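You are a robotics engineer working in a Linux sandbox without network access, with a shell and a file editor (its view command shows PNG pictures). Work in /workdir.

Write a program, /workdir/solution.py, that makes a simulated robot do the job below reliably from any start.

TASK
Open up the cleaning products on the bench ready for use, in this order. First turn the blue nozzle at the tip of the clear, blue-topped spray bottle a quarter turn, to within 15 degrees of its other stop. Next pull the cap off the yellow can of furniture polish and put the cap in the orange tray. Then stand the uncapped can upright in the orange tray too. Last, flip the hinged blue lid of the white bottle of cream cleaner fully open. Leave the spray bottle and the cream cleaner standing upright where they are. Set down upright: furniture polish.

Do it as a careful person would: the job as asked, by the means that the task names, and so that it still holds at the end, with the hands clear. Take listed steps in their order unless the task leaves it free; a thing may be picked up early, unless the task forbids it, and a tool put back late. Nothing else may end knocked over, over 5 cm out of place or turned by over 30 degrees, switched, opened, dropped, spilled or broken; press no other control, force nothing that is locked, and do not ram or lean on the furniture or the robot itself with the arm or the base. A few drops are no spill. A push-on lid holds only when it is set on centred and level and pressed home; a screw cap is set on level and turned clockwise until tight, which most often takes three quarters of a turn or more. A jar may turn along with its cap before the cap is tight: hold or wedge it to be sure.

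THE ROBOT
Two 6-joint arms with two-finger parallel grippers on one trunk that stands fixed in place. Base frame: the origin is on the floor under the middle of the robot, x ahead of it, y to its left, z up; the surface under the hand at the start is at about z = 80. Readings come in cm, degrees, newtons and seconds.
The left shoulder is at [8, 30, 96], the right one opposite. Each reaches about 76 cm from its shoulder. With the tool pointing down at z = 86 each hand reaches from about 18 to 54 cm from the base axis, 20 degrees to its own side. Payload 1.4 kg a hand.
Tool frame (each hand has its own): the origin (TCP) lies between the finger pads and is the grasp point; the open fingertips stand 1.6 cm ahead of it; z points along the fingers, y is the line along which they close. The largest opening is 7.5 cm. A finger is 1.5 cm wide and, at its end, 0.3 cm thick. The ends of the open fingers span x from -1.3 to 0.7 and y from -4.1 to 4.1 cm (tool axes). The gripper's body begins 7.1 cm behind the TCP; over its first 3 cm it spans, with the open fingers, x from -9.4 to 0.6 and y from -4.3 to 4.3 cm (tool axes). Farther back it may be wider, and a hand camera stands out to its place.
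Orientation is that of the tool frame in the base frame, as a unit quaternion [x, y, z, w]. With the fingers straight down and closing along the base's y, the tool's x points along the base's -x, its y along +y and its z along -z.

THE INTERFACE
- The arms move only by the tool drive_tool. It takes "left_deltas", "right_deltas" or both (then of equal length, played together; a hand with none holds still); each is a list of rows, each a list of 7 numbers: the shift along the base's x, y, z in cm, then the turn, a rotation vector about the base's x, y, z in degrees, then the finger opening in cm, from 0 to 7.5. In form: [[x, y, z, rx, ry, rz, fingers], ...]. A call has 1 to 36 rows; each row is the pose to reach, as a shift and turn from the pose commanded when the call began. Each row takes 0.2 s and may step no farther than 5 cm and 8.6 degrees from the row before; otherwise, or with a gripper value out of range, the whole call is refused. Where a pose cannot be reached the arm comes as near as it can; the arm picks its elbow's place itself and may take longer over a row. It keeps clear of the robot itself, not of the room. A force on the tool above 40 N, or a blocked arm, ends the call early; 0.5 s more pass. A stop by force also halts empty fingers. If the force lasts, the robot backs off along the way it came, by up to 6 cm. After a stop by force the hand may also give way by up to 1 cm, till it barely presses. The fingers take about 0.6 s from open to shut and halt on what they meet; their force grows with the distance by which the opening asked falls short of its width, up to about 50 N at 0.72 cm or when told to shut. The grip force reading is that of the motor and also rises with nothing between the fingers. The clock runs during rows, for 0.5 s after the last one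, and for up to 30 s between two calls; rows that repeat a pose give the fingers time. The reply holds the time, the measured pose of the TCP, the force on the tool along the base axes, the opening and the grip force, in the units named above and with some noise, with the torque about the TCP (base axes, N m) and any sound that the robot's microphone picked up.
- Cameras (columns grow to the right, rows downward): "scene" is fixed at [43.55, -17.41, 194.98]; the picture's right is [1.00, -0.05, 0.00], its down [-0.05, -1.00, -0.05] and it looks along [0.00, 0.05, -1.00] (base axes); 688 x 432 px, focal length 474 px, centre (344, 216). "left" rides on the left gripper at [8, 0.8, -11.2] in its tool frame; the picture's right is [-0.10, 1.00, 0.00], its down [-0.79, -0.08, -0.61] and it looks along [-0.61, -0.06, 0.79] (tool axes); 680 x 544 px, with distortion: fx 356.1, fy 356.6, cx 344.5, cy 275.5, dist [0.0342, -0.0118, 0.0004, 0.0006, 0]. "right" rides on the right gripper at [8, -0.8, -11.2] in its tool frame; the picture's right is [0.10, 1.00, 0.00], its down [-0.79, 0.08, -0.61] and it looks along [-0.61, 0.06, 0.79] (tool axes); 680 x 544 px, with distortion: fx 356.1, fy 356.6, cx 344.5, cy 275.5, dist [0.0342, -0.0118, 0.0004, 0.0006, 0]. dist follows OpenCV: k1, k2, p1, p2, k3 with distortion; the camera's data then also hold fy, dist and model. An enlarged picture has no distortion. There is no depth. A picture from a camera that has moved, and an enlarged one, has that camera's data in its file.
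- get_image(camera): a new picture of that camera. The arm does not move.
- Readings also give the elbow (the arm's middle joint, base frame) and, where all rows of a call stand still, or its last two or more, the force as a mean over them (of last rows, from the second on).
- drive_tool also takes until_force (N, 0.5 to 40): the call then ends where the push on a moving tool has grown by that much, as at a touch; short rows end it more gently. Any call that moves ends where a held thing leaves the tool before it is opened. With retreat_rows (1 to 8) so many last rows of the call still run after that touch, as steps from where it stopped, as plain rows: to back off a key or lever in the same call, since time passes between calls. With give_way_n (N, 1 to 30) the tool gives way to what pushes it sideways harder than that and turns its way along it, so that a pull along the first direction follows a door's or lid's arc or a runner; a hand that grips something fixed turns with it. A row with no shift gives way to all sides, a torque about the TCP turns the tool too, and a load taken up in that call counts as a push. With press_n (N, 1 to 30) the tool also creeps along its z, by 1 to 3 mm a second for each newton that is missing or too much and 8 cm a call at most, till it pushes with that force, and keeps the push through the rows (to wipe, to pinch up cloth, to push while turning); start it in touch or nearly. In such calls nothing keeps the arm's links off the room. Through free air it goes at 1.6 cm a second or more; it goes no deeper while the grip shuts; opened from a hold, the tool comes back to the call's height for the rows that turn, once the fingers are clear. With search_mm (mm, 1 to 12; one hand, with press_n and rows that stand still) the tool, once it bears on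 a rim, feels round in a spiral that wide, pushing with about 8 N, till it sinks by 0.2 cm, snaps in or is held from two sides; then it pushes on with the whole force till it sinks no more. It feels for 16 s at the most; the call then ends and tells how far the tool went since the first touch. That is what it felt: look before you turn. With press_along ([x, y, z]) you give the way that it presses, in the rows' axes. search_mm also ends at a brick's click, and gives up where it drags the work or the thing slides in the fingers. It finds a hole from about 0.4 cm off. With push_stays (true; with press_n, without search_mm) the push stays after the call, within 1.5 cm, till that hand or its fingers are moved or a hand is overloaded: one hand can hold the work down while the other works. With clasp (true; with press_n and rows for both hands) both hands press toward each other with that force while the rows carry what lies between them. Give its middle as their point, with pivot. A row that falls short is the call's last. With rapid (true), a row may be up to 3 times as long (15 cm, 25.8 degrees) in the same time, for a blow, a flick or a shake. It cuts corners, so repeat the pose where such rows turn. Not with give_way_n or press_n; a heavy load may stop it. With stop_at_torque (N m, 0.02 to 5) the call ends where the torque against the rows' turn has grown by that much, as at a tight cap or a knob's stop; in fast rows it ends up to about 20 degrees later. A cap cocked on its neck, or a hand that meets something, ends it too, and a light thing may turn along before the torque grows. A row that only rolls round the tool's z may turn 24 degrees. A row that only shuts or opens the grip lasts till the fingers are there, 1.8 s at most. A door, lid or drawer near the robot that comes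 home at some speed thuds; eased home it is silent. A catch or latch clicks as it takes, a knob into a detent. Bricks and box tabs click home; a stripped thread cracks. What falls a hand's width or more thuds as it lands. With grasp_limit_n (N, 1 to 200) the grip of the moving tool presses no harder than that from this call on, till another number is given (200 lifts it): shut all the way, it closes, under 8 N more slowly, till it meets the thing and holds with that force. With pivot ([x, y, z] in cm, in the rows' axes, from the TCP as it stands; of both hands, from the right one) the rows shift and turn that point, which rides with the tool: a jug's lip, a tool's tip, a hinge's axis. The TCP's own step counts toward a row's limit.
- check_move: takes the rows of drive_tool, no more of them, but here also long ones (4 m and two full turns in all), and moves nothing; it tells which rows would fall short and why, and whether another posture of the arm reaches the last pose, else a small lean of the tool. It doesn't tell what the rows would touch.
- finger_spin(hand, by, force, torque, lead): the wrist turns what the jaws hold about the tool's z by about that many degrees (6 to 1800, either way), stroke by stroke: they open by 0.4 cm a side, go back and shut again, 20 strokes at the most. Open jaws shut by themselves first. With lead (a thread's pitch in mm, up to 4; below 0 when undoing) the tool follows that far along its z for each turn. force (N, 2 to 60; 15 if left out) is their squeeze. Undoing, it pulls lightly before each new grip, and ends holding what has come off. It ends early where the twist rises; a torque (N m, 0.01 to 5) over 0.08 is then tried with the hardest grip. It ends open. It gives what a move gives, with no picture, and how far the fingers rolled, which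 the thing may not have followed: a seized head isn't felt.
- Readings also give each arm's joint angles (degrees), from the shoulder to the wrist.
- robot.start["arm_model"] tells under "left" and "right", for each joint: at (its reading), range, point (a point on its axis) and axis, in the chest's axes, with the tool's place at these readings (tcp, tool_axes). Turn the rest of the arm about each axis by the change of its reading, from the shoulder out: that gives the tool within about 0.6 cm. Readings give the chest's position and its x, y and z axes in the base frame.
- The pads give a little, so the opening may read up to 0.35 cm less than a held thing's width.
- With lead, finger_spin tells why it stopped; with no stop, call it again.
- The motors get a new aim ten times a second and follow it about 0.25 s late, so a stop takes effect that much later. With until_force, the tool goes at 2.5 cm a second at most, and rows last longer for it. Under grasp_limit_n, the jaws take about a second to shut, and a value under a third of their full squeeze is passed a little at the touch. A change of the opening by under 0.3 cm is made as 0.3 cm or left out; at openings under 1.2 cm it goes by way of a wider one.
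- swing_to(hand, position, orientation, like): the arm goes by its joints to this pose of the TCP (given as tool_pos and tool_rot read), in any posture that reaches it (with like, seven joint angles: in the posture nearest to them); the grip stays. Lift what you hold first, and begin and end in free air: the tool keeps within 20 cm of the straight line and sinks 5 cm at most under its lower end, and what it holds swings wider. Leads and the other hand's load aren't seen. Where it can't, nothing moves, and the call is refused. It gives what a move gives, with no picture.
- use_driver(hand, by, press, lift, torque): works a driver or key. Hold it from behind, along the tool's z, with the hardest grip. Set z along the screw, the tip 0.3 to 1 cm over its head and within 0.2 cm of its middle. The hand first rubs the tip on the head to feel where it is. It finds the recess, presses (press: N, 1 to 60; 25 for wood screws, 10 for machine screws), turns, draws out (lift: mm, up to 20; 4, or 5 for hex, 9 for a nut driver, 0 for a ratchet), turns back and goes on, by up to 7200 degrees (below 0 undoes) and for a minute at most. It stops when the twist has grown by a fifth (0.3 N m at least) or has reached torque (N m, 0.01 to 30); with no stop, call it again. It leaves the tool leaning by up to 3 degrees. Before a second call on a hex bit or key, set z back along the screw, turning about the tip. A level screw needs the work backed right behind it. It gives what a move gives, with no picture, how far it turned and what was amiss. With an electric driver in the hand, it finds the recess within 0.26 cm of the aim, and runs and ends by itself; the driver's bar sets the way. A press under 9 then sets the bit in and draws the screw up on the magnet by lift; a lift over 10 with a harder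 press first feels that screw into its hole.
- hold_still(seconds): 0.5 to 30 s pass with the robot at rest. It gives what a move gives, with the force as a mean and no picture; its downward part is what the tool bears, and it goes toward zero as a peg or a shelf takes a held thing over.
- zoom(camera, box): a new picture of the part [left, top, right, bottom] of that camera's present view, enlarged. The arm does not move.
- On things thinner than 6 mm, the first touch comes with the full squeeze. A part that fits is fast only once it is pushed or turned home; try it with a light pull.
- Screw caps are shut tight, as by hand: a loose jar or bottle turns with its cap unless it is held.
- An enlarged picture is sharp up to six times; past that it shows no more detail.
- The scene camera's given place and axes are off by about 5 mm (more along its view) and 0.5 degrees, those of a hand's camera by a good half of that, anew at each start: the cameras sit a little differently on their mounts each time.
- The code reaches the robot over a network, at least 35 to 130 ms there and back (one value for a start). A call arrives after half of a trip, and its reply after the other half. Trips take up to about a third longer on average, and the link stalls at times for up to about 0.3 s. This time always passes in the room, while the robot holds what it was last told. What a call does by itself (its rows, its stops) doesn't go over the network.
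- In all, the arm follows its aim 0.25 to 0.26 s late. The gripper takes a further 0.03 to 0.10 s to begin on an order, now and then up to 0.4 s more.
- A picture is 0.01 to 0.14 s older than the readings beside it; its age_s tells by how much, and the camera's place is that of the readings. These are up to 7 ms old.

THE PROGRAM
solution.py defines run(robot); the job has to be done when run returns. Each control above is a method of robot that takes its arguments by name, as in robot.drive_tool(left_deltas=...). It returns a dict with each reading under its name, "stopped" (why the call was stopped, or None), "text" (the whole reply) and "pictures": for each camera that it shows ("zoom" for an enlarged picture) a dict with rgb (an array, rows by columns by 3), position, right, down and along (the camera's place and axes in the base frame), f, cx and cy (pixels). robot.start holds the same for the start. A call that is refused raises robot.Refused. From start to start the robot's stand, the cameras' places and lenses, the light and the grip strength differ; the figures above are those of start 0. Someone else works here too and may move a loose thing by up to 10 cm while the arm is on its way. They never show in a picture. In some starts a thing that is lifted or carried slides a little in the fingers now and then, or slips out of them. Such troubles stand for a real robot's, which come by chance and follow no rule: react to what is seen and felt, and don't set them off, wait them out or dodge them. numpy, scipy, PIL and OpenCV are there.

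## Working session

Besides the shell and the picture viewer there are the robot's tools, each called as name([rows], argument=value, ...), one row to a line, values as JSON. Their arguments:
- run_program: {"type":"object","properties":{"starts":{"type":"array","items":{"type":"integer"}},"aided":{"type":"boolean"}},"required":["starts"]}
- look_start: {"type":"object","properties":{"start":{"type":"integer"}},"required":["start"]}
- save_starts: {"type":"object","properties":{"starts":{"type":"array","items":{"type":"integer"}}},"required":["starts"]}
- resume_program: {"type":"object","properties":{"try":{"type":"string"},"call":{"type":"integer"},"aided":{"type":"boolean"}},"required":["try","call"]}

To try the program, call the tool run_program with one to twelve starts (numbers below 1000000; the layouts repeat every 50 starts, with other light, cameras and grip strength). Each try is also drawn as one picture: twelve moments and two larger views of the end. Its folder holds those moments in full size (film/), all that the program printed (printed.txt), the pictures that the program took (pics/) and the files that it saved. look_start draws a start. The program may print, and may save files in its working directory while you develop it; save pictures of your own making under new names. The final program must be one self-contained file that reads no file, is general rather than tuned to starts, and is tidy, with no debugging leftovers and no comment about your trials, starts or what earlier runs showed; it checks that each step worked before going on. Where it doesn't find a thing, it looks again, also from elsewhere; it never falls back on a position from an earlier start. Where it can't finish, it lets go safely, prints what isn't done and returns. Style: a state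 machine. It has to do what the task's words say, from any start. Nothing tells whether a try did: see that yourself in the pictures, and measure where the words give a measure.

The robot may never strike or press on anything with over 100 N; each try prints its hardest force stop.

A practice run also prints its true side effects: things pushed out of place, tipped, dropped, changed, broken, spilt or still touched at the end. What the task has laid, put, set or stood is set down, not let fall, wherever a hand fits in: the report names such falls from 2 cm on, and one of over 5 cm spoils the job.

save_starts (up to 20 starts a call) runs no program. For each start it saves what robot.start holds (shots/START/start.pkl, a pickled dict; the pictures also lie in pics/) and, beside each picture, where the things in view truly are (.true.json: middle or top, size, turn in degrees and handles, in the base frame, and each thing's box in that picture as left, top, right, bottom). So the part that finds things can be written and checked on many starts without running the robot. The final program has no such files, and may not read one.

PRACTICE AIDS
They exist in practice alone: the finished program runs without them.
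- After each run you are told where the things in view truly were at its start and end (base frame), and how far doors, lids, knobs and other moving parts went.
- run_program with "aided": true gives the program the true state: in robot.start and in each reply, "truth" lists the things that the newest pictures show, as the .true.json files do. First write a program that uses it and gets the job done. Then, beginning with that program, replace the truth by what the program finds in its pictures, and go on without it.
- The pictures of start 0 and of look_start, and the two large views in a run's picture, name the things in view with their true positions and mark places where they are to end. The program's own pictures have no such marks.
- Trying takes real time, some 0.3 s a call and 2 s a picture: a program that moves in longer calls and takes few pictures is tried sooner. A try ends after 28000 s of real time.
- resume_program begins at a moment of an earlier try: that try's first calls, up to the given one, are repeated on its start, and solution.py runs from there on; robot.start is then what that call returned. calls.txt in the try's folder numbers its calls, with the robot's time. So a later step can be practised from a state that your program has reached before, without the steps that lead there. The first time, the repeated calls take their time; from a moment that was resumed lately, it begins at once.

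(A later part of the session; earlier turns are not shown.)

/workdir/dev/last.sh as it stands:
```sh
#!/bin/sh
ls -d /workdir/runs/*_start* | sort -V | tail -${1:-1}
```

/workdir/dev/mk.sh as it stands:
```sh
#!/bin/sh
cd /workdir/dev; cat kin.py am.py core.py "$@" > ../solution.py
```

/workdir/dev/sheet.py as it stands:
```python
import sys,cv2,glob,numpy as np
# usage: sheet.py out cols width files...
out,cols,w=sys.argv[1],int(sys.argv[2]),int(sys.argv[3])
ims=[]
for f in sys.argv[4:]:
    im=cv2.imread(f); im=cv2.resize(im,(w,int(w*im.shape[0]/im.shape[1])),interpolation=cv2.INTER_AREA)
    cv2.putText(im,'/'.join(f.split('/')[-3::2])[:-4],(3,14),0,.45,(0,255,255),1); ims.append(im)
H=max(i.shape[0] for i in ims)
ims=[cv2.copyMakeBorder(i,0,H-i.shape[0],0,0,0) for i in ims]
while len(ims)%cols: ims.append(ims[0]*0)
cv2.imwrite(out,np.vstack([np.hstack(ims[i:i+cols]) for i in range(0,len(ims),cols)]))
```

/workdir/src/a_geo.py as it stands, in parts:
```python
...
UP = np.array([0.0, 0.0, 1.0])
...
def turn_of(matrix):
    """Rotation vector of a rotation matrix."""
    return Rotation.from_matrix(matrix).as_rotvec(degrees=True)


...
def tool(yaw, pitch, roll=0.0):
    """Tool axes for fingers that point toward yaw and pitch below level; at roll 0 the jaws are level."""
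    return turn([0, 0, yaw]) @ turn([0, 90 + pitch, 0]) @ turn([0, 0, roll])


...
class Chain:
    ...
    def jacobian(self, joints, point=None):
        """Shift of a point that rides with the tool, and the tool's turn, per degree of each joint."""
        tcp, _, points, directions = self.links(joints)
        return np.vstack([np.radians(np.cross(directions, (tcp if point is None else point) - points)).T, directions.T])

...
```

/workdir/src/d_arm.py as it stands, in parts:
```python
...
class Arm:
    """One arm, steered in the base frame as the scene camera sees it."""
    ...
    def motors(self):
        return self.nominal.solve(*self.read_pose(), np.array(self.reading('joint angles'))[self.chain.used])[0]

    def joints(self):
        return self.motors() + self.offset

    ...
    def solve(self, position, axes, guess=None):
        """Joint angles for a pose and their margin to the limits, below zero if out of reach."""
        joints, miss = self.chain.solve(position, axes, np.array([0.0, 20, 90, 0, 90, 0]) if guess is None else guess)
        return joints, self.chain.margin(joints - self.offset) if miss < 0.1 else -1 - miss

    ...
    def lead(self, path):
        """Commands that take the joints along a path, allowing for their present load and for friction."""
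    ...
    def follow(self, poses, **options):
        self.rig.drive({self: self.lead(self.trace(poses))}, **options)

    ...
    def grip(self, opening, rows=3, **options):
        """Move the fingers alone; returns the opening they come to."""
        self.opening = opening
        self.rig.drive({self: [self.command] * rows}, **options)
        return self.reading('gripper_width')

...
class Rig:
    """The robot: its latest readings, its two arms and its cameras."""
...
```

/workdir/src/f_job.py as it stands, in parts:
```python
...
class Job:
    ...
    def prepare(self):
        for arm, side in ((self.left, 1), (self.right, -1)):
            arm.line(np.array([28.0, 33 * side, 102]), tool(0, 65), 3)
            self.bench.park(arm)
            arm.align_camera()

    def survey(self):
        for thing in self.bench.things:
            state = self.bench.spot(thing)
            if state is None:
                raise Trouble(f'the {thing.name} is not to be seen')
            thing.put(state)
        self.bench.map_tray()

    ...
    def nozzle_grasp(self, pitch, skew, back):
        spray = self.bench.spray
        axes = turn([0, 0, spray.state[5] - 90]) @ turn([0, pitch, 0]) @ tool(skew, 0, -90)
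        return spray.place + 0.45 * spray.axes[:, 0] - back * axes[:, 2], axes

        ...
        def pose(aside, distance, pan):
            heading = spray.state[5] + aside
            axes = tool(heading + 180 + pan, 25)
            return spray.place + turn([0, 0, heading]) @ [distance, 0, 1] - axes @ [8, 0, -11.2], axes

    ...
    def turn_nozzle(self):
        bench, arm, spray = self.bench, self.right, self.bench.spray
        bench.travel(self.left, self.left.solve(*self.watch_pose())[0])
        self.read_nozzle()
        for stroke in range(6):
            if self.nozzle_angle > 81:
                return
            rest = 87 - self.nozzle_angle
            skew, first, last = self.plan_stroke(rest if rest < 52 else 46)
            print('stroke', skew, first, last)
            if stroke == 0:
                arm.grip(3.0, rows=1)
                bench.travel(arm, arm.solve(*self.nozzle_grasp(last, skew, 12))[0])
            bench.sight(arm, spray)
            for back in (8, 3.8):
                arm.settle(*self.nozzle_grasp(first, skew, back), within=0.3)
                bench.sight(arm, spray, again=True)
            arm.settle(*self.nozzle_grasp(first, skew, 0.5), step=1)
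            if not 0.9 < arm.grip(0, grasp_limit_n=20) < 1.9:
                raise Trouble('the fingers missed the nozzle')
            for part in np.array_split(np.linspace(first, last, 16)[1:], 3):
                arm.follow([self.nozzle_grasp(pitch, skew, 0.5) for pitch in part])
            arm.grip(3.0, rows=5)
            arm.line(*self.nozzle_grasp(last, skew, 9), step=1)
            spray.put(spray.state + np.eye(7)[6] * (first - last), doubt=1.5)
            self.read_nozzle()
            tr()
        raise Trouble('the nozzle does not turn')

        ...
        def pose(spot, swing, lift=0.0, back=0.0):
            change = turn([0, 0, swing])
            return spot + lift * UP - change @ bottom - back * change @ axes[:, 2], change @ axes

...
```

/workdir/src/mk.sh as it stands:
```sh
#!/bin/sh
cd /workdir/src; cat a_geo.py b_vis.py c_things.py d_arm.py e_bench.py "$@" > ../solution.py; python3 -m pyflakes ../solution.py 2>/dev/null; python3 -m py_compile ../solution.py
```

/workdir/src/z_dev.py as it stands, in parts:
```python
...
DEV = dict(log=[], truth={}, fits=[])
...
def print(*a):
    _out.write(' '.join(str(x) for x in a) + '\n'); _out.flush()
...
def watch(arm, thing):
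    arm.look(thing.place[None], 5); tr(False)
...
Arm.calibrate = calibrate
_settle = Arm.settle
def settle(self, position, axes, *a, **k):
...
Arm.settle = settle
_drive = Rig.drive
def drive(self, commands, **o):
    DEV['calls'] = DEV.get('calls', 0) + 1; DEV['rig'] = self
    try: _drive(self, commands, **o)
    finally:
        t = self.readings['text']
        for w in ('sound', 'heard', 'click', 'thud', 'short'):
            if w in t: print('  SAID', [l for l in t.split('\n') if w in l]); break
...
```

```bash
cd /workdir; for n in 1 2 3 4 27; do echo == $n; grep -v "^     cal\|settle [123] \|^  File\|^    \S\|~~\|\^^" runs/022_start$n/out.txt | cut -c1-150 | if [ $n = 1 ]; then sed -n 6,26p; else tail -8; fi; done; grep -h -B3 "heard: pop" runs/022_*/out.txt | cut -c1-100; grep -h "^pull\|^set" runs/022_*/out.txt
```

```text
== 1
  fit5 SPRAY left q 0.97 [ 64.67 -10.19 107.66  -0.87  -3.11  88.65   0.  ] d [-1.29 -0.16  1.26 -0.87 -3.11 -1.49  0.  ]
nozzle -0.10434496840335328 0.9592288334205448
stroke 22 42 -4
  fit6 SPRAY right q 0.92 [ 64.07  -9.13 108.3   -0.43  -2.54  90.49  -0.1 ] d [-1.79  0.84  1.97 -0.43 -2.54  0.06  0.  ]
  fit7 SPRAY right q 0.97 [ 66.5  -10.13 105.91   0.49   0.09  89.59  -0.1 ] d [ 0.65 -0.1  -0.5   0.49  0.09 -0.06  0.  ]
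  fit8 SPRAY right q 0.96 [ 65.84 -10.12 106.39   0.17   0.2   89.58  -0.1 ] d [-0.06  0.02  0.03  0.17  0.2   0.17 -0.  ]
  fit9 SPRAY left q 0.96 [ 65.96  -9.71 106.33  -0.36  -0.53  89.58  45.9 ] d [ 0.12  0.36 -0.07 -0.36 -0.53  0.11  0.  ]
nozzle 46.638677695458455 0.8515343763339691
   T noz=[65.1, -9.5, 106.4]/46.1 trig=[65.1, -9.4, 102.8]/-0.0 spr=[65.0, -14.8, 90.7]/0 can=[52.0, 1.0, 89.7]/0
stroke 22 46 6
  fit10 SPRAY right q 0.93 [ 65.83  -9.79 106.63   0.02   0.46  88.22  46.64] d [-0.11 -0.07  0.28  0.02  0.46 -1.47 -0.  ]
  fit11 SPRAY right q 0.97 [ 65.98  -9.93 106.27  -0.13   0.32  88.48  46.64] d [ 0.16 -0.13 -0.29 -0.13  0.32  0.26 -0.  ]
  settle 5 [-0.19 -0.22 -0.57]
  fit12 SPRAY right q 0.96 [ 65.88  -9.9  106.42   0.02   0.32  88.57  46.64] d [-0.07  0.03  0.04  0.02  0.32  0.12  0.  ]
  fit13 SPRAY left q 0.90 [ 63.45  -9.41 106.36  -0.4   -0.59 108.28  86.64] d [-2.43  0.48 -0.04 -0.4  -0.59 19.74  0.  ]
nozzle 80.43712853513065 0.959157290647332
   T noz=[62.6, -9.2, 106.4]/81.9 trig=[62.6, -9.2, 102.8]/-0.0 spr=[64.3, -14.3, 90.7]/0 can=[52.0, 1.0, 89.7]/0
stroke 15 22 15.437128535130654
  fit14 SPRAY right q 0.81 [ 63.38  -9.49 106.61   0.14   0.21 107.43  80.44] d [-0.15 -0.06  0.24  0.14  0.21 -0.58  0.  ]
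  fit15 SPRAY right q 0.92 [ 63.56  -9.69 106.49  -0.19   0.29 107.08  80.44] d [ 0.09 -0.17 -0.08 -0.19  0.29 -0.12 -0.  ]
  fit16 SPRAY right q 0.94 [ 63.45  -9.42 106.46   0.02   0.23 107.5   80.44] d [-0.1   0.27 -0.04  0.02  0.23  0.39 -0.  ]
== 2
11.0 [ 0.15 -0.01  0.26] [-0.   -0.07 -0.18] [-1.4, 1.1, -9.5] 5.51
  SAID ['heard: pop']
12.0 [ 2.5  -1.84  6.6 ] [ 0.01 -0.09 -0.2 ] [0.3, 0.7, -2.7] 5.51
   T can=[42.1, 6.0, 89.8]/0 cap=[44.6, 4.0, 105.5]/14
   T can=[42.1, 6.0, 89.8]/0 cap=[42.3, 5.8, 106.0]/2
Traceback (most recent call last):
ValueError: max() iterable argument is empty

== 3
down 80.84 [-0.8, 0.1, 2.2]
down 80.43 [-0.6, -0.5, 2.0]
down 80.24 [5.0, 1.8, 3.7]
   T can=[52.1, 5.9, 89.8]/0 cap=[53.1, 28.8, 83.1]/1
   T can=[52.1, 6.0, 89.8]/0 cap=[53.1, 28.8, 83.0]/0
Traceback (most recent call last):
ValueError: max() iterable argument is empty

== 4
  fit0 SPRAY scene q 0.22 [ 58.22 -26.99 106.4   -0.     0.    70.84   0.  ] d [ 0.32 -0.9   0.   -0.    0.   -9.16  0.  ]
  fit1 SPRAY scene q 0.26 [ 60.22  -0.59 106.4   -0.    -0.    83.44   0.  ] d [-0.26 -1.35 -0.   -0.   -0.    3.44  0.  ]
Traceback (most recent call last):
<run_path>.Trouble: the spray bottle is not to be seen

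== 27
  fit0 SPRAY scene q 0.24 [ 61.76 -29.35 106.4    0.    -0.   316.    -0.  ] d [-0.05  0.18  0.    0.   -0.   -4.   -0.  ]
  fit1 SPRAY scene q 0.83 [ 64.79   0.54 106.38  -0.02   0.02  89.78  -0.  ] d [-0.05 -0.96 -0.02 -0.02  0.02  9.78 -0.  ]
  fit2 CAPPED_CAN scene q 0.65 [51.79 11.3  99.03 -0.13  0.07  0.    0.  ] d [-0.09 -0.23  0.03 -0.13  0.07  0.    0.  ]
Traceback (most recent call last):
<run_path>.Trouble: the cream cleaner is not to be seen

9.0 [0.08 0.03 0.3 ] [-0.06 -0.03 -0.25] [-5.6, 2.1, -10.2] 5.53
10.0 [0.09 0.03 0.35] [-0.06 -0.03 -0.25] [-0.6, -0.6, -10.6] 5.53
11.0 [0.1  0.02 0.4 ] [-0.05 -0.03 -0.24] [0.6, -0.2, -8.7] 5.53
  SAID ['heard: pop']
--
9.0 [0.11 0.01 0.22] [-0.01 -0.07 -0.19] [-1.7, 0.9, -9.2] 5.51
10.0 [ 0.12 -0.01  0.24] [-0.   -0.07 -0.18] [-5.5, 2.8, -12.2] 5.51
11.0 [ 0.15 -0.01  0.26] [-0.   -0.07 -0.18] [-1.4, 1.1, -9.5] 5.51
  SAID ['heard: pop']
--
9.0 [0.1  0.02 0.26] [-0.01 -0.08 -0.25] [0.1, -0.6, -5.6] 5.53
10.0 [0.11 0.   0.29] [-0.01 -0.08 -0.25] [1.8, -0.7, -4.9] 5.53
11.0 [0.14 0.01 0.34] [-0.   -0.08 -0.23] [-2.6, 0.7, -9.6] 5.53
  SAID ['heard: pop']
--
9.0 [ 0.09 -0.04  0.17] [-0.13  0.02 -0.18] [0.3, 0.8, -9.4] 5.52
10.0 [0.13 0.01 0.19] [-0.13  0.02 -0.18] [0.0, 0.4, -8.8] 5.52
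11.0 [ 0.13 -0.03  0.21] [-0.12  0.02 -0.17] [-1.0, 0.1, -9.5] 5.52
  SAID ['heard: pop']
pull [  6.2  55.  -55.    4.1   9.    2.1]
set cap [53.80679032 23.58906175 80.4       ] -55.445136375432575 2.464828319688591
set can [51.85986702 14.57743095 80.4       ] 54.519341354370326 2.5
pull [  6.   55.  -55.    3.6  11.    2.1]
pull [  6.2  55.  -55.    5.   10.5   2.1]
set cap [53.40760897 28.32222036 80.4       ] -54.65066814640056 2.4465936915815867
pull [  5.4  75.  -35.    3.7  12.6   2.1]
set cap [43.70001597 33.30933576 80.4       ] -80.02870879772865 2.05
set can [41.66548987 25.31804653 80.4       ] 74.93718905398829 2.5
```

```bash
cd /workdir; python3 dev/sheet.py pics/s.png 3 640 $(ls runs/022_start4/pics/*scene.png | tail -1) runs/022_start4/fit01.jpg $(ls runs/022_start27/pics/*scene.png | tail -1) runs/022_start2/fit04.jpg runs/022_start3/fit04.jpg $(ls runs/022_start1/pics/*zoom.png | tail -8 | head -1)
```

```text
(no output)
```

View /workdir/pics/s.png

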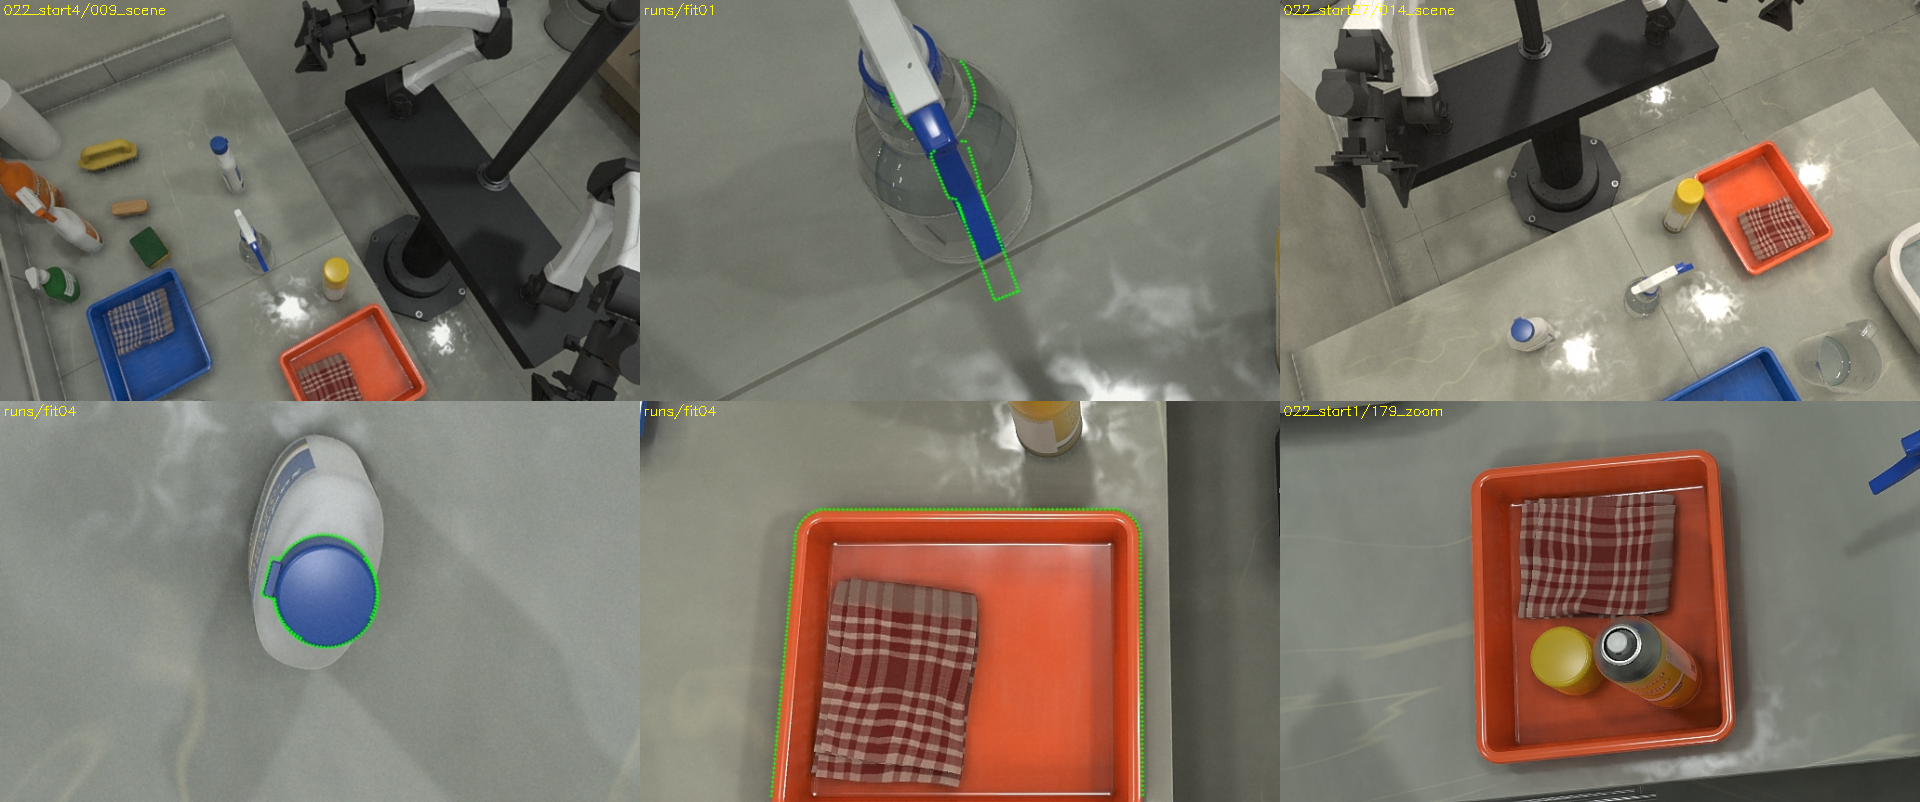

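```bash
cd /workdir/src; cp f_job.py f_job_dbg.py; python3 - <<'E'
s=open('f_job_dbg.py').read()
s=s.replace("""                arm.follow([self.nozzle_grasp(pitch, skew, 0.5) for pitch in part])
            arm.grip(3.0, rows=5)
""","""                arm.follow([self.nozzle_grasp(pitch, skew, 0.5) for pitch in part])
                print('err', (arm.pose()[0] - self.nozzle_grasp(part[-1], skew, 0.5)[0]).round(2), turn_of(arm.pose()[1] @ self.nozzle_grasp(part[-1], skew, 0.5)[1].T).round(1), (arm.command - arm.motors()).round(1), arm.motors().round(1)); watch(self.left, spray)
            print('open', arm.grip(3.0, rows=5), (arm.pose()[0] - self.nozzle_grasp(part[-1], skew, 0.5)[0]).round(2)); watch(self.left, spray)
""")
s=s.replace("""            for part in np.array_split""","""            watch(self.left, spray)
            for part in np.array_split""")
s=s.replace("""            if not 0.9 < arm.grip""","""            watch(self.left, spray)
            if not 0.9 < arm.grip""")
open('f_job_dbg.py','w').write(s)
E
cat > x5.py <<'E'
def run(robot):
    j = Job(robot); DEV['rig'] = j.rig
    j.prepare(); j.survey(); DEV['show'] = 'noz spr'
    j.turn_nozzle()
E
./mk.sh f_job_dbg.py x5.py z_dev.py
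```

```text
(no output)
```

run_program(starts=[1,3], aided=true)

```text
start 1: the program ran to its end; ended at 71 s after 71 calls; force stops 0; side effects: none; picture: runs/023_start1/film.png
truly, at the start (base frame, cm): blue nozzle middle [65.0, -9.6, 106.4], turned to 0.0 degrees (shut 0.0, open 90.0); furniture polish can middle [52.0, 1.0, 89.7], turned -90.0 degrees; tray top [58.0, 20.0, 80.4], turned 0.0 degrees; cream cleaner flip lid middle [62.0, -39.0, 101.0], turned to -0.0 degrees (shut 0.0, open 150.0); plastic tray middle [58.0, 20.0, 82.6], turned 0.0 degrees; cream cleaner middle [62.0, -39.0, 90.3], turned -90.0 degrees; checked cloth middle [63.4, 21.0, 80.7], its own corners [[69.6, 27.7, 80.9], [69.2, 28.0, 81.0], [69.4, 26.2, 81.3], [68.9, 26.1, 81.3]], 26% lying open; blue-topped spray bottle middle [65.0, -15.0, 90.7], turned -90.0 degrees; lid middle [52.0, 1.0, 99.0], turned -90.0 degrees; spray head middle [65.0, -14.8, 94.1], turned -90.0 degrees; blue trigger middle [65.0, -9.5, 102.8], turned to -0.0 degrees (shut 0.0, open 30.0); top drawer middle [69.0, 37.0, 68.6], slid to 0.0 (shut 0.0, open 47.5); second drawer middle [69.0, 37.0, 56.4], slid to 0.0 (shut 0.0, open 47.5)
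truly, at the end (base frame, cm): blue nozzle middle [64.4, -9.3, 106.4], turned to 82.2 degrees (shut 0.0, open 90.0); furniture polish can middle [52.0, 1.0, 89.7], turned -90.0 degrees; tray top [58.0, 20.0, 80.4], turned 0.0 degrees; cream cleaner flip lid middle [62.0, -39.0, 101.0], turned to -0.0 degrees (shut 0.0, open 150.0); spray head middle [64.8, -14.5, 94.1], turned -86.0 degrees; blue trigger middle [64.4, -9.2, 102.8], turned to -0.0 degrees (shut 0.0, open 30.0); lid middle [52.0, 1.0, 99.0], turned -90.0 degrees; blue-topped spray bottle middle [64.8, -14.7, 90.7], turned -86.0 degrees; plastic tray middle [58.0, 20.0, 82.6], turned 0.0 degrees; cream cleaner middle [62.0, -39.0, 90.3], turned -90.0 degrees; checked cloth middle [63.4, 21.0, 80.7], its own corners [[69.6, 27.7, 80.9], [69.2, 28.0, 81.0], [69.4, 26.2, 81.3], [68.9, 26.1, 81.3]], 26% lying open; measuring jug middle [92.5, 15.0, 87.2], turned 110.0 degrees
truly, parts that move: blue nozzle turns from 0 (shut) to 90 (open) degrees: 0 at the start, 0 to 82.2 on the way, 82.2 at the end; cream cleaner flip lid turns from 0 (shut) to 150 (open) degrees: -0 at the start, -0 to -0 on the way, -0 at the end; blue trigger turns from 0 (shut) to 30 (open) degrees: -0 at the start, -0 to -0 on the way, -0 at the end; top drawer slides from 0 (shut) to 475 (open) mm: 0 at the start, 0 to 0 on the way, 0 at the end; second drawer slides from 0 (shut) to 475 (open) mm: 0 at the start, 0 to 0 on the way, 0 at the end

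start 3: the program ran to its end; ended at 68 s after 65 calls; force stops 0; side effects: none; picture: runs/023_start3/film.png
truly, at the start (base frame, cm): blue nozzle middle [65.0, -4.6, 106.4], turned to 0.0 degrees (shut 0.0, open 90.0); furniture polish can middle [52.0, 6.0, 89.7], turned -90.0 degrees; tray top [58.0, 25.0, 80.4], turned 0.0 degrees; cream cleaner flip lid middle [62.0, -34.0, 101.0], turned to -0.0 degrees (shut 0.0, open 150.0); plastic tray middle [58.0, 25.0, 82.6], turned 0.0 degrees; cream cleaner middle [62.0, -34.0, 90.3], turned -90.0 degrees; checked cloth middle [63.4, 26.0, 80.7], its own corners [[69.6, 32.7, 80.9], [69.2, 33.0, 81.0], [69.4, 31.2, 81.3], [68.9, 31.1, 81.3]], 26% lying open; lid middle [52.0, 6.0, 99.0], turned -90.0 degrees; blue-topped spray bottle middle [65.0, -10.0, 90.7], turned -90.0 degrees; spray head middle [65.0, -9.8, 94.1], turned -90.0 degrees; top drawer middle [69.0, 42.0, 68.6], slid to 0.0 (shut 0.0, open 47.5); blue trigger middle [65.0, -4.5, 102.8], turned to -0.0 degrees (shut 0.0, open 30.0)
truly, at the end (base frame, cm): blue nozzle middle [64.2, -4.5, 106.4], turned to 87.5 degrees (shut 0.0, open 90.0); furniture polish can middle [52.0, 6.0, 89.7], turned -90.0 degrees; tray top [58.0, 25.0, 80.4], turned 0.0 degrees; cream cleaner flip lid middle [62.0, -34.0, 101.0], turned to -0.0 degrees (shut 0.0, open 150.0); spray head middle [64.5, -9.7, 94.1], turned -86.0 degrees; blue trigger middle [64.2, -4.5, 102.8], turned to -0.0 degrees (shut 0.0, open 30.0); lid middle [52.0, 6.0, 99.0], turned -90.0 degrees; blue-topped spray bottle middle [64.5, -9.9, 90.7], turned -86.0 degrees; cream cleaner middle [62.0, -34.0, 90.3], turned -90.0 degrees; plastic tray middle [58.0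, 25.0, 82.6], turned 0.0 degrees; checked cloth middle [63.4, 26.0, 80.7], its own corners [[69.6, 32.7, 80.9], [69.2, 33.0, 81.0], [69.4, 31.2, 81.3], [68.9, 31.1, 81.3]], 26% lying open; measuring jug middle [92.5, 20.0, 87.2], turned 110.0 degrees; sponge middle [89.0, -26.0, 81.6]
truly, parts that move: blue nozzle turns from 0 (shut) to 90 (open) degrees: 0 at the start, 0 to 87.5 on the way, 87.5 at the end; cream cleaner flip lid turns from 0 (shut) to 150 (open) degrees: -0 at the start, -0 to -0 on the way, -0 at the end; top drawer slides from 0 (shut) to 475 (open) mm: 0 at the start, 0 to 0 on the way, 0 at the end; blue trigger turns from 0 (shut) to 30 (open) degrees: -0 at the start, -0 to -0 on the way, -0 at the end
```

```bash
cd /workdir; for r in $(dev/last.sh 2); do echo == $r; grep -v "^     cal\|settle [123] \|  fit" $r/out.txt | cut -c1-150; done
```

```text
== /workdir/runs/023_start1
nozzle 1.1592689478091422 0.979477733594601
stroke 22 42 -4
  settle 5 [ 0.14  0.07 -1.06]
   T noz=[65.0, -9.6, 106.4]/-0.0 spr=[65.0, -15.0, 90.7]/0
   T noz=[64.4, -9.5, 106.4]/0.0 spr=[64.8, -14.8, 90.7]/1
err [-0.03  0.09 -0.33] [ 0.2  1.7 -0. ] [ 0.1 -1.1  0.5 -0.7  0.6 -0.6] [ 23.6  29.3  77.1   7.1  88.  -80.4]
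   T noz=[63.9, -9.5, 106.5]/12.0 spr=[64.6, -14.9, 90.8]/2
err [-0.03 -0.05 -0.06] [ 0.4  0.4 -0.2] [ 0.1 -0.   0.5 -1.1  0.5 -1.1] [ 24.3  27.   95.3 -24.1  91.  -86.2]
   T noz=[63.8, -9.6, 106.5]/28.4 spr=[64.6, -14.9, 90.8]/2
err [-0.13 -0.05  0.27] [-0.1 -0.2  0. ] [ 0.1  0.5  0.3 -1.2  0.4 -1. ] [ 24.5  32.  103.5 -51.9  91.4 -93. ]
   T noz=[63.8, -9.6, 106.5]/44.0 spr=[64.6, -14.9, 90.8]/2
open 3.02 [-0.13 -0.08  0.49]
   T noz=[64.7, -9.5, 106.4]/44.2 spr=[64.9, -14.8, 90.7]/0
nozzle 44.93802712270009 0.8962586150501228
   T noz=[64.7, -9.5, 106.4]/44.2 spr=[64.9, -14.8, 90.7]/0
stroke 22 46 6
   T noz=[64.7, -9.5, 106.4]/44.2 spr=[64.9, -14.8, 90.7]/0
   T noz=[64.3, -9.6, 106.5]/42.0 spr=[64.8, -14.8, 90.7]/1
err [ 0.13  0.12 -0.02] [ 0.4 -0.9  0. ] [ 0.2 -0.5  0.2  0.1  0.1 -0.1] [ 22.7  30.3  72.1  14.1  84.1 -80.9]
   T noz=[64.7, -9.4, 106.4]/57.3 spr=[64.9, -14.7, 90.7]/0
err [0.11 0.13 0.03] [0.  0.2 0.4] [ 0.3 -0.8  0.9 -0.5  0.6 -0. ] [ 23.3  26.3  88.7  -9.5  86.1 -84.8]
   T noz=[64.6, -9.4, 106.4]/69.6 spr=[64.9, -14.7, 90.7]/0
err [-0.17 -0.1   0.07] [ 0.1  0.1 -0.1] [ 0.2  0.7  0.5 -0.6  0.5 -0.2] [ 23.8  26.9 101.  -34.9  88.1 -89.1]
   T noz=[64.3, -9.6, 106.5]/82.2 spr=[64.7, -14.8, 90.7]/1
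open 2.96 [-0.19 -0.05  0.08]
   T noz=[64.7, -9.4, 106.4]/82.2 spr=[64.9, -14.7, 90.7]/0
nozzle 83.98696378575806 0.949656700874671
   T noz=[64.4, -9.3, 106.4]/82.2 spr=[64.8, -14.7, 90.7]/0
== /workdir/runs/023_start3
nozzle -0.1554617392701232 0.892682753069518
stroke 22 42 -4
   T noz=[65.0, -4.6, 106.4]/0.0 spr=[65.0, -10.0, 90.7]/0
   T noz=[64.5, -4.7, 106.4]/-0.0 spr=[64.6, -10.0, 90.7]/0
err [-0.06  0.19 -0.14] [0.  0.5 0.1] [ 0.2 -0.9  0.9 -1.   0.6 -0.3] [ 28.8  34.7  69.4   9.2  94.1 -76.4]
   T noz=[64.4, -4.7, 106.4]/14.8 spr=[64.6, -10.0, 90.7]/0
err [-0.13  0.16  0.02] [ 0.1 -0.2 -0. ] [-0.  -0.2  0.6 -0.5  0.4 -0.3] [ 29.8  32.1  87.9 -21.6  97.5 -83.5]
   T noz=[64.2, -4.7, 106.5]/30.6 spr=[64.5, -10.0, 90.7]/1
err [-0.08 -0.01  0.15] [0.4 0.4 0.2] [-0.1  0.7  0.5 -1.1  0.4 -0.9] [ 29.7  36.6  95.8 -47.8  97.8 -90.7]
   T noz=[64.2, -4.7, 106.5]/45.5 spr=[64.5, -10.0, 90.7]/1
open 2.97 [-0.11 -0.01  0.68]
   T noz=[64.6, -4.6, 106.4]/44.8 spr=[64.6, -10.0, 90.7]/0
nozzle 44.84428030701858 0.7652423187008225
   T noz=[64.4, -4.6, 106.4]/44.8 spr=[64.6, -9.9, 90.7]/0
stroke 22 42 -0.15571969298142108
   T noz=[64.4, -4.6, 106.4]/44.8 spr=[64.6, -9.9, 90.7]/0
   T noz=[64.5, -4.5, 106.4]/45.0 spr=[64.6, -9.9, 90.7]/0
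err [-0.1   0.09  0.14] [ 0.3 -0.7  0.1] [ 0.  -0.3  0.3  0.7  0.5 -0.5] [ 28.5  32.7  71.9   8.3  92.  -77. ]
   T noz=[64.4, -4.5, 106.4]/59.6 spr=[64.6, -9.9, 90.7]/0
err [0.09 0.15 0.13] [-0.1  0.2  0.1] [-0.  -0.6  1.1 -0.1  0.6 -0.5] [ 29.3  30.8  86.9 -16.6  94.9 -82.8]
   T noz=[64.6, -4.4, 106.4]/73.4 spr=[64.7, -9.9, 90.7]/1
err [-0.04 -0.11  0.06] [-0.1 -0.2  0.1] [ 0.1  0.7  0.8  0.2  0.7 -0.4] [ 29.4  33.8  97.1 -43.2  95.8 -89.5]
   T noz=[64.4, -4.6, 106.4]/87.5 spr=[64.6, -9.9, 90.7]/0
open 3.01 [-0.07 -0.05  0.22]
   T noz=[64.4, -4.6, 106.4]/87.5 spr=[64.6, -9.9, 90.7]/0
nozzle 87.40360950187187 0.8872240211588204
   T noz=[64.2, -4.5, 106.4]/87.5 spr=[64.5, -9.9, 90.7]/0
```

```bash
cd /workdir/src; python3 - <<'E'
s=open('z_dev.py').read()
a=s.index("_settle = Arm.settle"); b=s.index("_drive = Rig.drive")
s=s[:a]+'''_settle, _line = Arm.settle, Arm.line
def line(self, position, axes=None, *a, **k):
    _line(self, position, axes, *a, **k)
    if axes is not None: DEV.setdefault('errs', []).append(((self.pose()[0] - position).round(2), (self.joints() - self.solve(position, axes, self.joints())[0]).round(2), (self.command - self.joints()).round(2), (self.command - self.motors()).round(2)))
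Arm.line = line
def settle(self, position, axes, *a, **k):
    DEV['errs'] = []; _settle(self, position, axes, *a, **k); print('  settle', len(DEV['errs']), (self.pose()[0] - position).round(2))
    if len(DEV['errs']) > 3:
        for e in DEV['errs']: print('      it', e[0], 'dq', e[1], 'lead', e[3])
Arm.settle = settle
'''+s[b:]
open('z_dev.py','w').write(s)
s=open('f_job_dbg.py').read()
s=s.replace("""            arm.line(*self.nozzle_grasp(last, skew, 9), step=1)
""","""            for back in (1.5, 9):
                position, axes = self.nozzle_grasp(last, skew, back)
                arm.line(position + 2 * spray.axes[:, 0] + 0.3 * UP, axes, step=1); watch(self.left, spray)
""")
open('f_job_dbg.py','w').write(s)
E
./mk.sh f_job_dbg.py x5.py z_dev.py
```

```text
(no output)
```

run_program(starts=[1], aided=true)

```text
start 1: the program ran to its end; ended at 77 s after 82 calls; force stops 0; side effects: none; picture: runs/024_start1/film.png
truly, at the start (base frame, cm): blue nozzle middle [65.0, -9.6, 106.4], turned to 0.0 degrees (shut 0.0, open 90.0); furniture polish can middle [52.0, 1.0, 89.7], turned -90.0 degrees; tray top [58.0, 20.0, 80.4], turned 0.0 degrees; cream cleaner flip lid middle [62.0, -39.0, 101.0], turned to -0.0 degrees (shut 0.0, open 150.0); plastic tray middle [58.0, 20.0, 82.6], turned 0.0 degrees; cream cleaner middle [62.0, -39.0, 90.3], turned -90.0 degrees; checked cloth middle [63.4, 21.0, 80.7], its own corners [[69.6, 27.7, 80.9], [69.2, 28.0, 81.0], [69.4, 26.2, 81.3], [68.9, 26.1, 81.3]], 26% lying open; blue-topped spray bottle middle [65.0, -15.0, 90.7], turned -90.0 degrees; lid middle [52.0, 1.0, 99.0], turned -90.0 degrees; spray head middle [65.0, -14.8, 94.1], turned -90.0 degrees; blue trigger middle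 [65.0, -9.5, 102.8], turned to -0.0 degrees (shut 0.0, open 30.0); top drawer middle [69.0, 37.0, 68.6], slid to 0.0 (shut 0.0, open 47.5); second drawer middle [69.0, 37.0, 56.4], slid to 0.0 (shut 0.0, open 47.5)
truly, at the end (base frame, cm): blue nozzle middle [64.8, -9.6, 106.4], turned to 84.6 degrees (shut 0.0, open 90.0); furniture polish can middle [52.0, 1.0, 89.7], turned -90.0 degrees; tray top [58.0, 20.0, 80.4], turned 0.0 degrees; cream cleaner flip lid middle [62.0, -39.0, 101.0], turned to -0.0 degrees (shut 0.0, open 150.0); blue trigger middle [64.8, -9.5, 102.8], turned to -0.0 degrees (shut 0.0, open 30.0); spray head middle [64.9, -14.7, 94.1], turned -89.0 degrees; lid middle [52.0, 1.0, 99.0], turned -90.0 degrees; blue-topped spray bottle middle [64.9, -14.9, 90.7], turned -89.0 degrees; plastic tray middle [58.0, 20.0, 82.6], turned 0.0 degrees; checked cloth middle [63.4, 21.0, 80.7], its own corners [[69.6, 27.7, 80.9], [69.2, 28.0, 81.0], [69.4, 26.2, 81.3], [68.9, 26.1, 81.3]], 26% lying open; cream cleaner middle [62.0, -39.0, 90.3], turned -90.0 degrees; measuring jug middle [92.5, 15.0, 87.2], turned 110.0 degrees
truly, parts that move: blue nozzle turns from 0 (shut) to 90 (open) degrees: 0 at the start, 0 to 84.6 on the way, 84.6 at the end; cream cleaner flip lid turns from 0 (shut) to 150 (open) degrees: -0 at the start, -0 to -0 on the way, -0 at the end; blue trigger turns from 0 (shut) to 30 (open) degrees: -0 at the start, -0 to -0 on the way, -0 at the end; top drawer slides from 0 (shut) to 475 (open) mm: 0 at the start, 0 to 0 on the way, 0 at the end; second drawer slides from 0 (shut) to 475 (open) mm: 0 at the start, 0 to 0 on the way, 0 at the end
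```

```bash
cd /workdir; for r in $(dev/last.sh 1); do echo == $r; grep -v "^     cal\|  fit" $r/out.txt | cut -c1-150; done
```

```text
== /workdir/runs/024_start1
nozzle -0.5559393037718081 0.9568534252137483
stroke 22 42 -4
  settle 2 [0.14 0.07 0.07]
  settle 1 [-0.25 -0.01  0.05]
  settle 4 [ 0.05 -0.03 -0.  ]
      it [ 0.23 -0.02 -0.01] dq [-0.1   0.37 -0.38 -0.3  -0.02  0.06] lead [ 0.08  0.38  0.04 -0.6   0.12  0.27]
      it [ 0.05  0.03 -0.74] dq [ 0.07  0.17  1.1  -0.8   0.23  0.09] lead [ 0.01 -0.88  0.04  1.   -0.07  0.07]
      it [-0.13  0.    0.57] dq [-0.03 -0.34 -0.53  0.54 -0.31 -0.  ] lead [-0.04 -0.53 -0.54  0.46 -0.22 -0.09]
      it [ 0.05 -0.03 -0.  ] dq [ 0.1  -0.18  0.55 -0.64  0.5  -0.01] lead [-0.09  0.75 -0.01  0.32 -0.23 -0.08]
   T noz=[65.0, -9.6, 106.4]/0.0 spr=[65.0, -15.0, 90.7]/0
   T noz=[65.0, -9.6, 106.4]/0.3 spr=[65.0, -14.9, 90.7]/0
err [ 0.03  0.03 -0.01] [0.1 0.1 0.5] [ 0.1 -0.8  0.4  0.2  0.4 -0.1] [ 23.1  28.8  78.6   4.8  87.5 -81.4]
   T noz=[64.8, -9.6, 106.4]/15.0 spr=[64.9, -14.9, 90.7]/0
err [-0.07  0.01 -0.  ] [0.2 0.2 0.2] [ 0.1  0.4  0.2  0.1  0.7 -0.3] [ 24.1  27.   95.4 -24.4  90.6 -86.7]
   T noz=[64.7, -9.6, 106.4]/29.9 spr=[64.9, -15.0, 90.7]/0
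err [0.13 0.02 0.07] [ 0.3  0.  -0.3] [ 0.   0.2  0.8 -0.1  0.1 -0.6] [ 24.3  32.8 102.7 -51.8  91.8 -92.9]
   T noz=[65.0, -9.6, 106.4]/46.0 spr=[65.0, -14.9, 90.7]/0
open 3.0 [0.11 0.03 0.41]
   T noz=[64.9, -9.6, 106.4]/46.0 spr=[64.9, -15.0, 90.7]/0
   T noz=[64.9, -9.6, 106.4]/46.0 spr=[64.9, -14.9, 90.7]/0
   T noz=[64.9, -9.6, 106.4]/46.0 spr=[64.9, -14.9, 90.7]/0
nozzle 45.669899754689894 0.8212638085313115
   T noz=[64.9, -9.6, 106.4]/46.0 spr=[64.9, -14.9, 90.7]/0
stroke 22 46 6
  settle 5 [ 0.14  0.02 -0.24]
      it [ 0.03 -0.09  0.5 ] dq [-0.11 -0.19 -0.44 -0.01 -0.02 -0.01] lead [-0.22  0.54 -0.26  0.36 -0.46  0.53]
      it [-0.11 -0.04 -0.4 ] dq [-0.1   0.08  0.3   0.33 -0.31  0.17] lead [ 0.02  0.46  0.54  0.04 -0.11  0.36]
      it [0.13 0.21 0.45] dq [ 0.15  0.15 -0.73 -0.3  -0.02  0.25] lead [ 0.    0.03  0.18 -0.48  0.47 -0.17]
      it [-0.12 -0.25 -0.39] dq [-0.13  0.28 -0.22  1.01  0.22 -0.29] lead [-0.06 -0.81  1.53 -0.71  0.25 -0.09]
      it [ 0.14  0.02 -0.24] dq [-0.05 -0.06  0.76 -0.83 -0.06  0.14] lead [ 0.16 -1.    0.69 -0.61 -0.13  0.25]
  settle 2 [ 0.05  0.09 -0.04]
  settle 5 [0.14 0.02 0.06]
      it [-0.25  0.05  0.64] dq [ 0.13 -2.06  2.91 -1.95  0.01  0.02] lead [ 0.16  2.44 -2.97  1.41  0.12  0.25]
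      it [-0.02 -0.1  -0.72] dq [-0.15  0.45  0.2   0.36 -0.25  0.06] lead [ 0.14  1.98 -3.15  1.83  0.35  0.16]
      it [0.19 0.11 0.3 ] dq [ 0.07  0.72 -1.64  0.45  0.15 -0.04] lead [ 0.24  0.16 -1.5   0.58  0.22  0.09]
      it [-0.29 -0.04 -0.18] dq [ 0.1  -0.87  1.68 -0.38  0.13  0.07] lead [ 0.05  1.04 -2.09  0.97 -0.2   0.08]
      it [0.14 0.02 0.06] dq [-0.13  0.34 -0.61  0.05 -0.37  0.01] lead [ 0.05  1.78 -2.55  1.7  -0.09 -0.04]
   T noz=[64.9, -9.6, 106.4]/46.0 spr=[64.9, -14.9, 90.7]/0
   T noz=[65.1, -9.5, 106.4]/46.4 spr=[65.0, -14.9, 90.7]/0
err [0.15 0.02 0.12] [-0.1 -0.  -0.1] [ 0.2 -0.5  0.4  0.5  0.3 -0.1] [ 23.2  31.7  69.2  16.6  86.8 -79.5]
   T noz=[64.9, -9.5, 106.4]/58.7 spr=[64.9, -14.9, 90.7]/0
err [0.17 0.21 0.16] [ 0.1 -0.4  0.2] [ 0.1 -0.8  1.   0.6  0.4 -0. ] [ 24.1  27.3  87.7 -10.2  89.5 -84. ]
   T noz=[65.0, -9.6, 106.4]/72.7 spr=[65.0, -14.9, 90.7]/0
err [-0.15  0.    0.15] [0.1 0.3 0.3] [ 0.1  0.8  0.9  0.   0.7 -0.2] [ 24.4  27.8  99.6 -34.2  90.7 -88.8]
   T noz=[64.6, -9.7, 106.4]/84.6 spr=[64.8, -15.0, 90.7]/1
open 3.04 [-0.24 -0.07 -0.18]
   T noz=[64.8, -9.6, 106.4]/84.6 spr=[64.9, -14.9, 90.7]/0
   T noz=[64.8, -9.6, 106.4]/84.6 spr=[64.9, -14.9, 90.7]/0
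   T noz=[64.8, -9.6, 106.4]/84.6 spr=[64.9, -14.9, 90.7]/0
nozzle 85.78742303235941 0.9169491255329986
   T noz=[64.8, -9.6, 106.4]/84.6 spr=[64.9, -14.9, 90.7]/0
```

```bash
cd /workdir/src; cat > x6.py <<'E'
def run(robot):
    j = Job(robot); DEV['rig'] = j.rig
    j.prepare(); arm = j.right; D = Arm.DRAG.copy(); rng = np.random.default_rng(1)
    res = {}
    def variant(name, position, axes):
        k = dict(A=1, B=.5, C=0, D=.5, E=0, F=1)[name]
        arm.DRAG = D * .8; arm.line(position, axes, 1); errs = [arm.pose()[0] - position]
        arm.DRAG = D * k
        for i in range(4):
            if name in 'ABC': arm.line(position, axes, 1)
            else:
                q = arm.joints(); S = np.array([.3, .1, .15, 1, 1, 0.01]); J = arm.chain.jacobian(q)[:3] * S
                dq = S * (J.T @ np.linalg.solve(J @ J.T + np.eye(3) * 0.02 ** 2, position - arm.pose()[0]))
                j.rig.drive({arm: arm.lead([q + dq])})
            errs.append(arm.pose()[0] - position)
        res.setdefault(name, []).append(errs)
    for P, A in (([52, -18, 115], tool(20, 35, -80)), ([45, -42, 108], tool(0, 0, -90))):
        arm.line(np.array(P, float), A)
        for rep in range(5):
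            for name in 'ABCDEF':
                p = P + rng.uniform(-1.5, 1.5, 3)
                arm.DRAG = D * .8; arm.line(p - 3.5 * A[:, 2], A)
                variant(name, p, A)
    for name, e in res.items():
        n = np.linalg.norm(e, axis=2)
        print(name, 'rms', np.sqrt((n ** 2).mean(0)).round(2), 'max', n.max(0).round(2), 'best-so-far mean', np.minimum.accumulate(n, 1).mean(0).round(2), 'axes', np.sqrt((np.array(e)[:, 2:] ** 2).mean((0, 1))).round(2))
E
./mk.sh f_job.py x6.py z_dev.py
```

```text
(no output)
```

run_program(starts=[1,4])

```text
start 1: the program ran to its end; ended at 347 s after 368 calls; force stops 0; side effects: none; picture: runs/025_start1/film.png
truly, at the start (base frame, cm): blue nozzle middle [65.0, -9.6, 106.4], turned to 0.0 degrees (shut 0.0, open 90.0); furniture polish can middle [52.0, 1.0, 89.7], turned -90.0 degrees; tray top [58.0, 20.0, 80.4], turned 0.0 degrees; cream cleaner flip lid middle [62.0, -39.0, 101.0], turned to -0.0 degrees (shut 0.0, open 150.0); plastic tray middle [58.0, 20.0, 82.6], turned 0.0 degrees; cream cleaner middle [62.0, -39.0, 90.3], turned -90.0 degrees; checked cloth middle [63.4, 21.0, 80.7], its own corners [[69.6, 27.7, 80.9], [69.2, 28.0, 81.0], [69.4, 26.2, 81.3], [68.9, 26.1, 81.3]], 26% lying open; blue-topped spray bottle middle [65.0, -15.0, 90.7], turned -90.0 degrees; lid middle [52.0, 1.0, 99.0], turned -90.0 degrees; spray head middle [65.0, -14.8, 94.1], turned -90.0 degrees; blue trigger middle [65.0, -9.5, 102.8], turned to -0.0 degrees (shut 0.0, open 30.0); top drawer middle [69.0, 37.0, 68.6], slid to 0.0 (shut 0.0, open 47.5); second drawer middle [69.0, 37.0, 56.4], slid to 0.0 (shut 0.0, open 47.5)
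truly, at the end (base frame, cm): blue nozzle middle [65.0, -9.6, 106.4], turned to 0.0 degrees (shut 0.0, open 90.0); furniture polish can middle [52.0, 1.0, 89.7], turned -90.0 degrees; tray top [58.0, 20.0, 80.4], turned 0.0 degrees; cream cleaner flip lid middle [62.0, -39.0, 101.0], turned to -0.0 degrees (shut 0.0, open 150.0); cream cleaner middle [62.0, -39.0, 90.3], turned -90.0 degrees; spray head middle [65.0, -14.8, 94.1], turned -90.0 degrees; blue-topped spray bottle middle [65.0, -15.0, 90.7], turned -90.0 degrees; blue trigger middle [65.0, -9.5, 102.8], turned to -0.0 degrees (shut 0.0, open 30.0); lid middle [52.0, 1.0, 99.0], turned -90.0 degrees
truly, parts that move: blue nozzle turns from 0 (shut) to 90 (open) degrees: 0 at the start, 0 to 0 on the way, 0 at the end; cream cleaner flip lid turns from 0 (shut) to 150 (open) degrees: -0 at the start, -0 to -0 on the way, -0 at the end; blue trigger turns from 0 (shut) to 30 (open) degrees: -0 at the start, -0 to -0 on the way, -0 at the end; top drawer slides from 0 (shut) to 475 (open) mm: 0 at the start, 0 to 0 on the way, 0 at the end; second drawer slides from 0 (shut) to 475 (open) mm: 0 at the start, 0 to 0 on the way, 0 at the end

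start 4: the program ran to its end; ended at 351 s after 368 calls; force stops 0; side effects: none; picture: runs/025_start4/film.png
truly, at the start (base frame, cm): blue nozzle middle [60.0, -4.6, 106.4], turned to 0.0 degrees (shut 0.0, open 90.0); furniture polish can middle [47.0, 6.0, 89.7], turned -90.0 degrees; tray top [53.0, 25.0, 80.4], turned 0.0 degrees; cream cleaner flip lid middle [57.0, -34.0, 101.0], turned to -0.0 degrees (shut 0.0, open 150.0); plastic tray middle [53.0, 25.0, 82.6], turned 0.0 degrees; cream cleaner middle [57.0, -34.0, 90.3], turned -90.0 degrees; checked cloth middle [58.4, 26.0, 80.7], its own corners [[64.6, 32.7, 80.9], [64.2, 33.0, 81.0], [64.4, 31.2, 81.3], [63.9, 31.1, 81.3]], 26% lying open; lid middle [47.0, 6.0, 99.0], turned -90.0 degrees; blue-topped spray bottle middle [60.0, -10.0, 90.7], turned -90.0 degrees; spray head middle [60.0, -9.8, 94.1], turned -90.0 degrees; blue trigger middle [60.0, -4.5, 102.8], turned to -0.0 degrees (shut 0.0, open 30.0); second drawer middle [64.0, 42.0, 56.4], slid to 0.0 (shut 0.0, open 47.5); sponge middle [84.0, -26.0, 81.6]
truly, at the end (base frame, cm): blue nozzle middle [60.0, -4.6, 106.4], turned to 0.0 degrees (shut 0.0, open 90.0); furniture polish can middle [47.0, 6.0, 89.7], turned -90.0 degrees; tray top [53.0, 25.0, 80.4], turned 0.0 degrees; cream cleaner flip lid middle [57.0, -34.0, 101.0], turned to -0.0 degrees (shut 0.0, open 150.0); cream cleaner middle [57.0, -34.0, 90.3], turned -90.0 degrees; spray head middle [60.0, -9.8, 94.1], turned -90.0 degrees; blue-topped spray bottle middle [60.0, -10.0, 90.7], turned -90.0 degrees; blue trigger middle [60.0, -4.5, 102.8], turned to -0.0 degrees (shut 0.0, open 30.0); plastic tray middle [53.0, 25.0, 82.6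], turned 0.0 degrees
truly, parts that move: blue nozzle turns from 0 (shut) to 90 (open) degrees: 0 at the start, 0 to 0 on the way, 0 at the end; cream cleaner flip lid turns from 0 (shut) to 150 (open) degrees: -0 at the start, -0 to -0 on the way, -0 at the end; blue trigger turns from 0 (shut) to 30 (open) degrees: -0 at the start, -0 to -0 on the way, -0 at the end; second drawer slides from 0 (shut) to 475 (open) mm: 0 at the start, 0 to 0 on the way, 0 at the end
```

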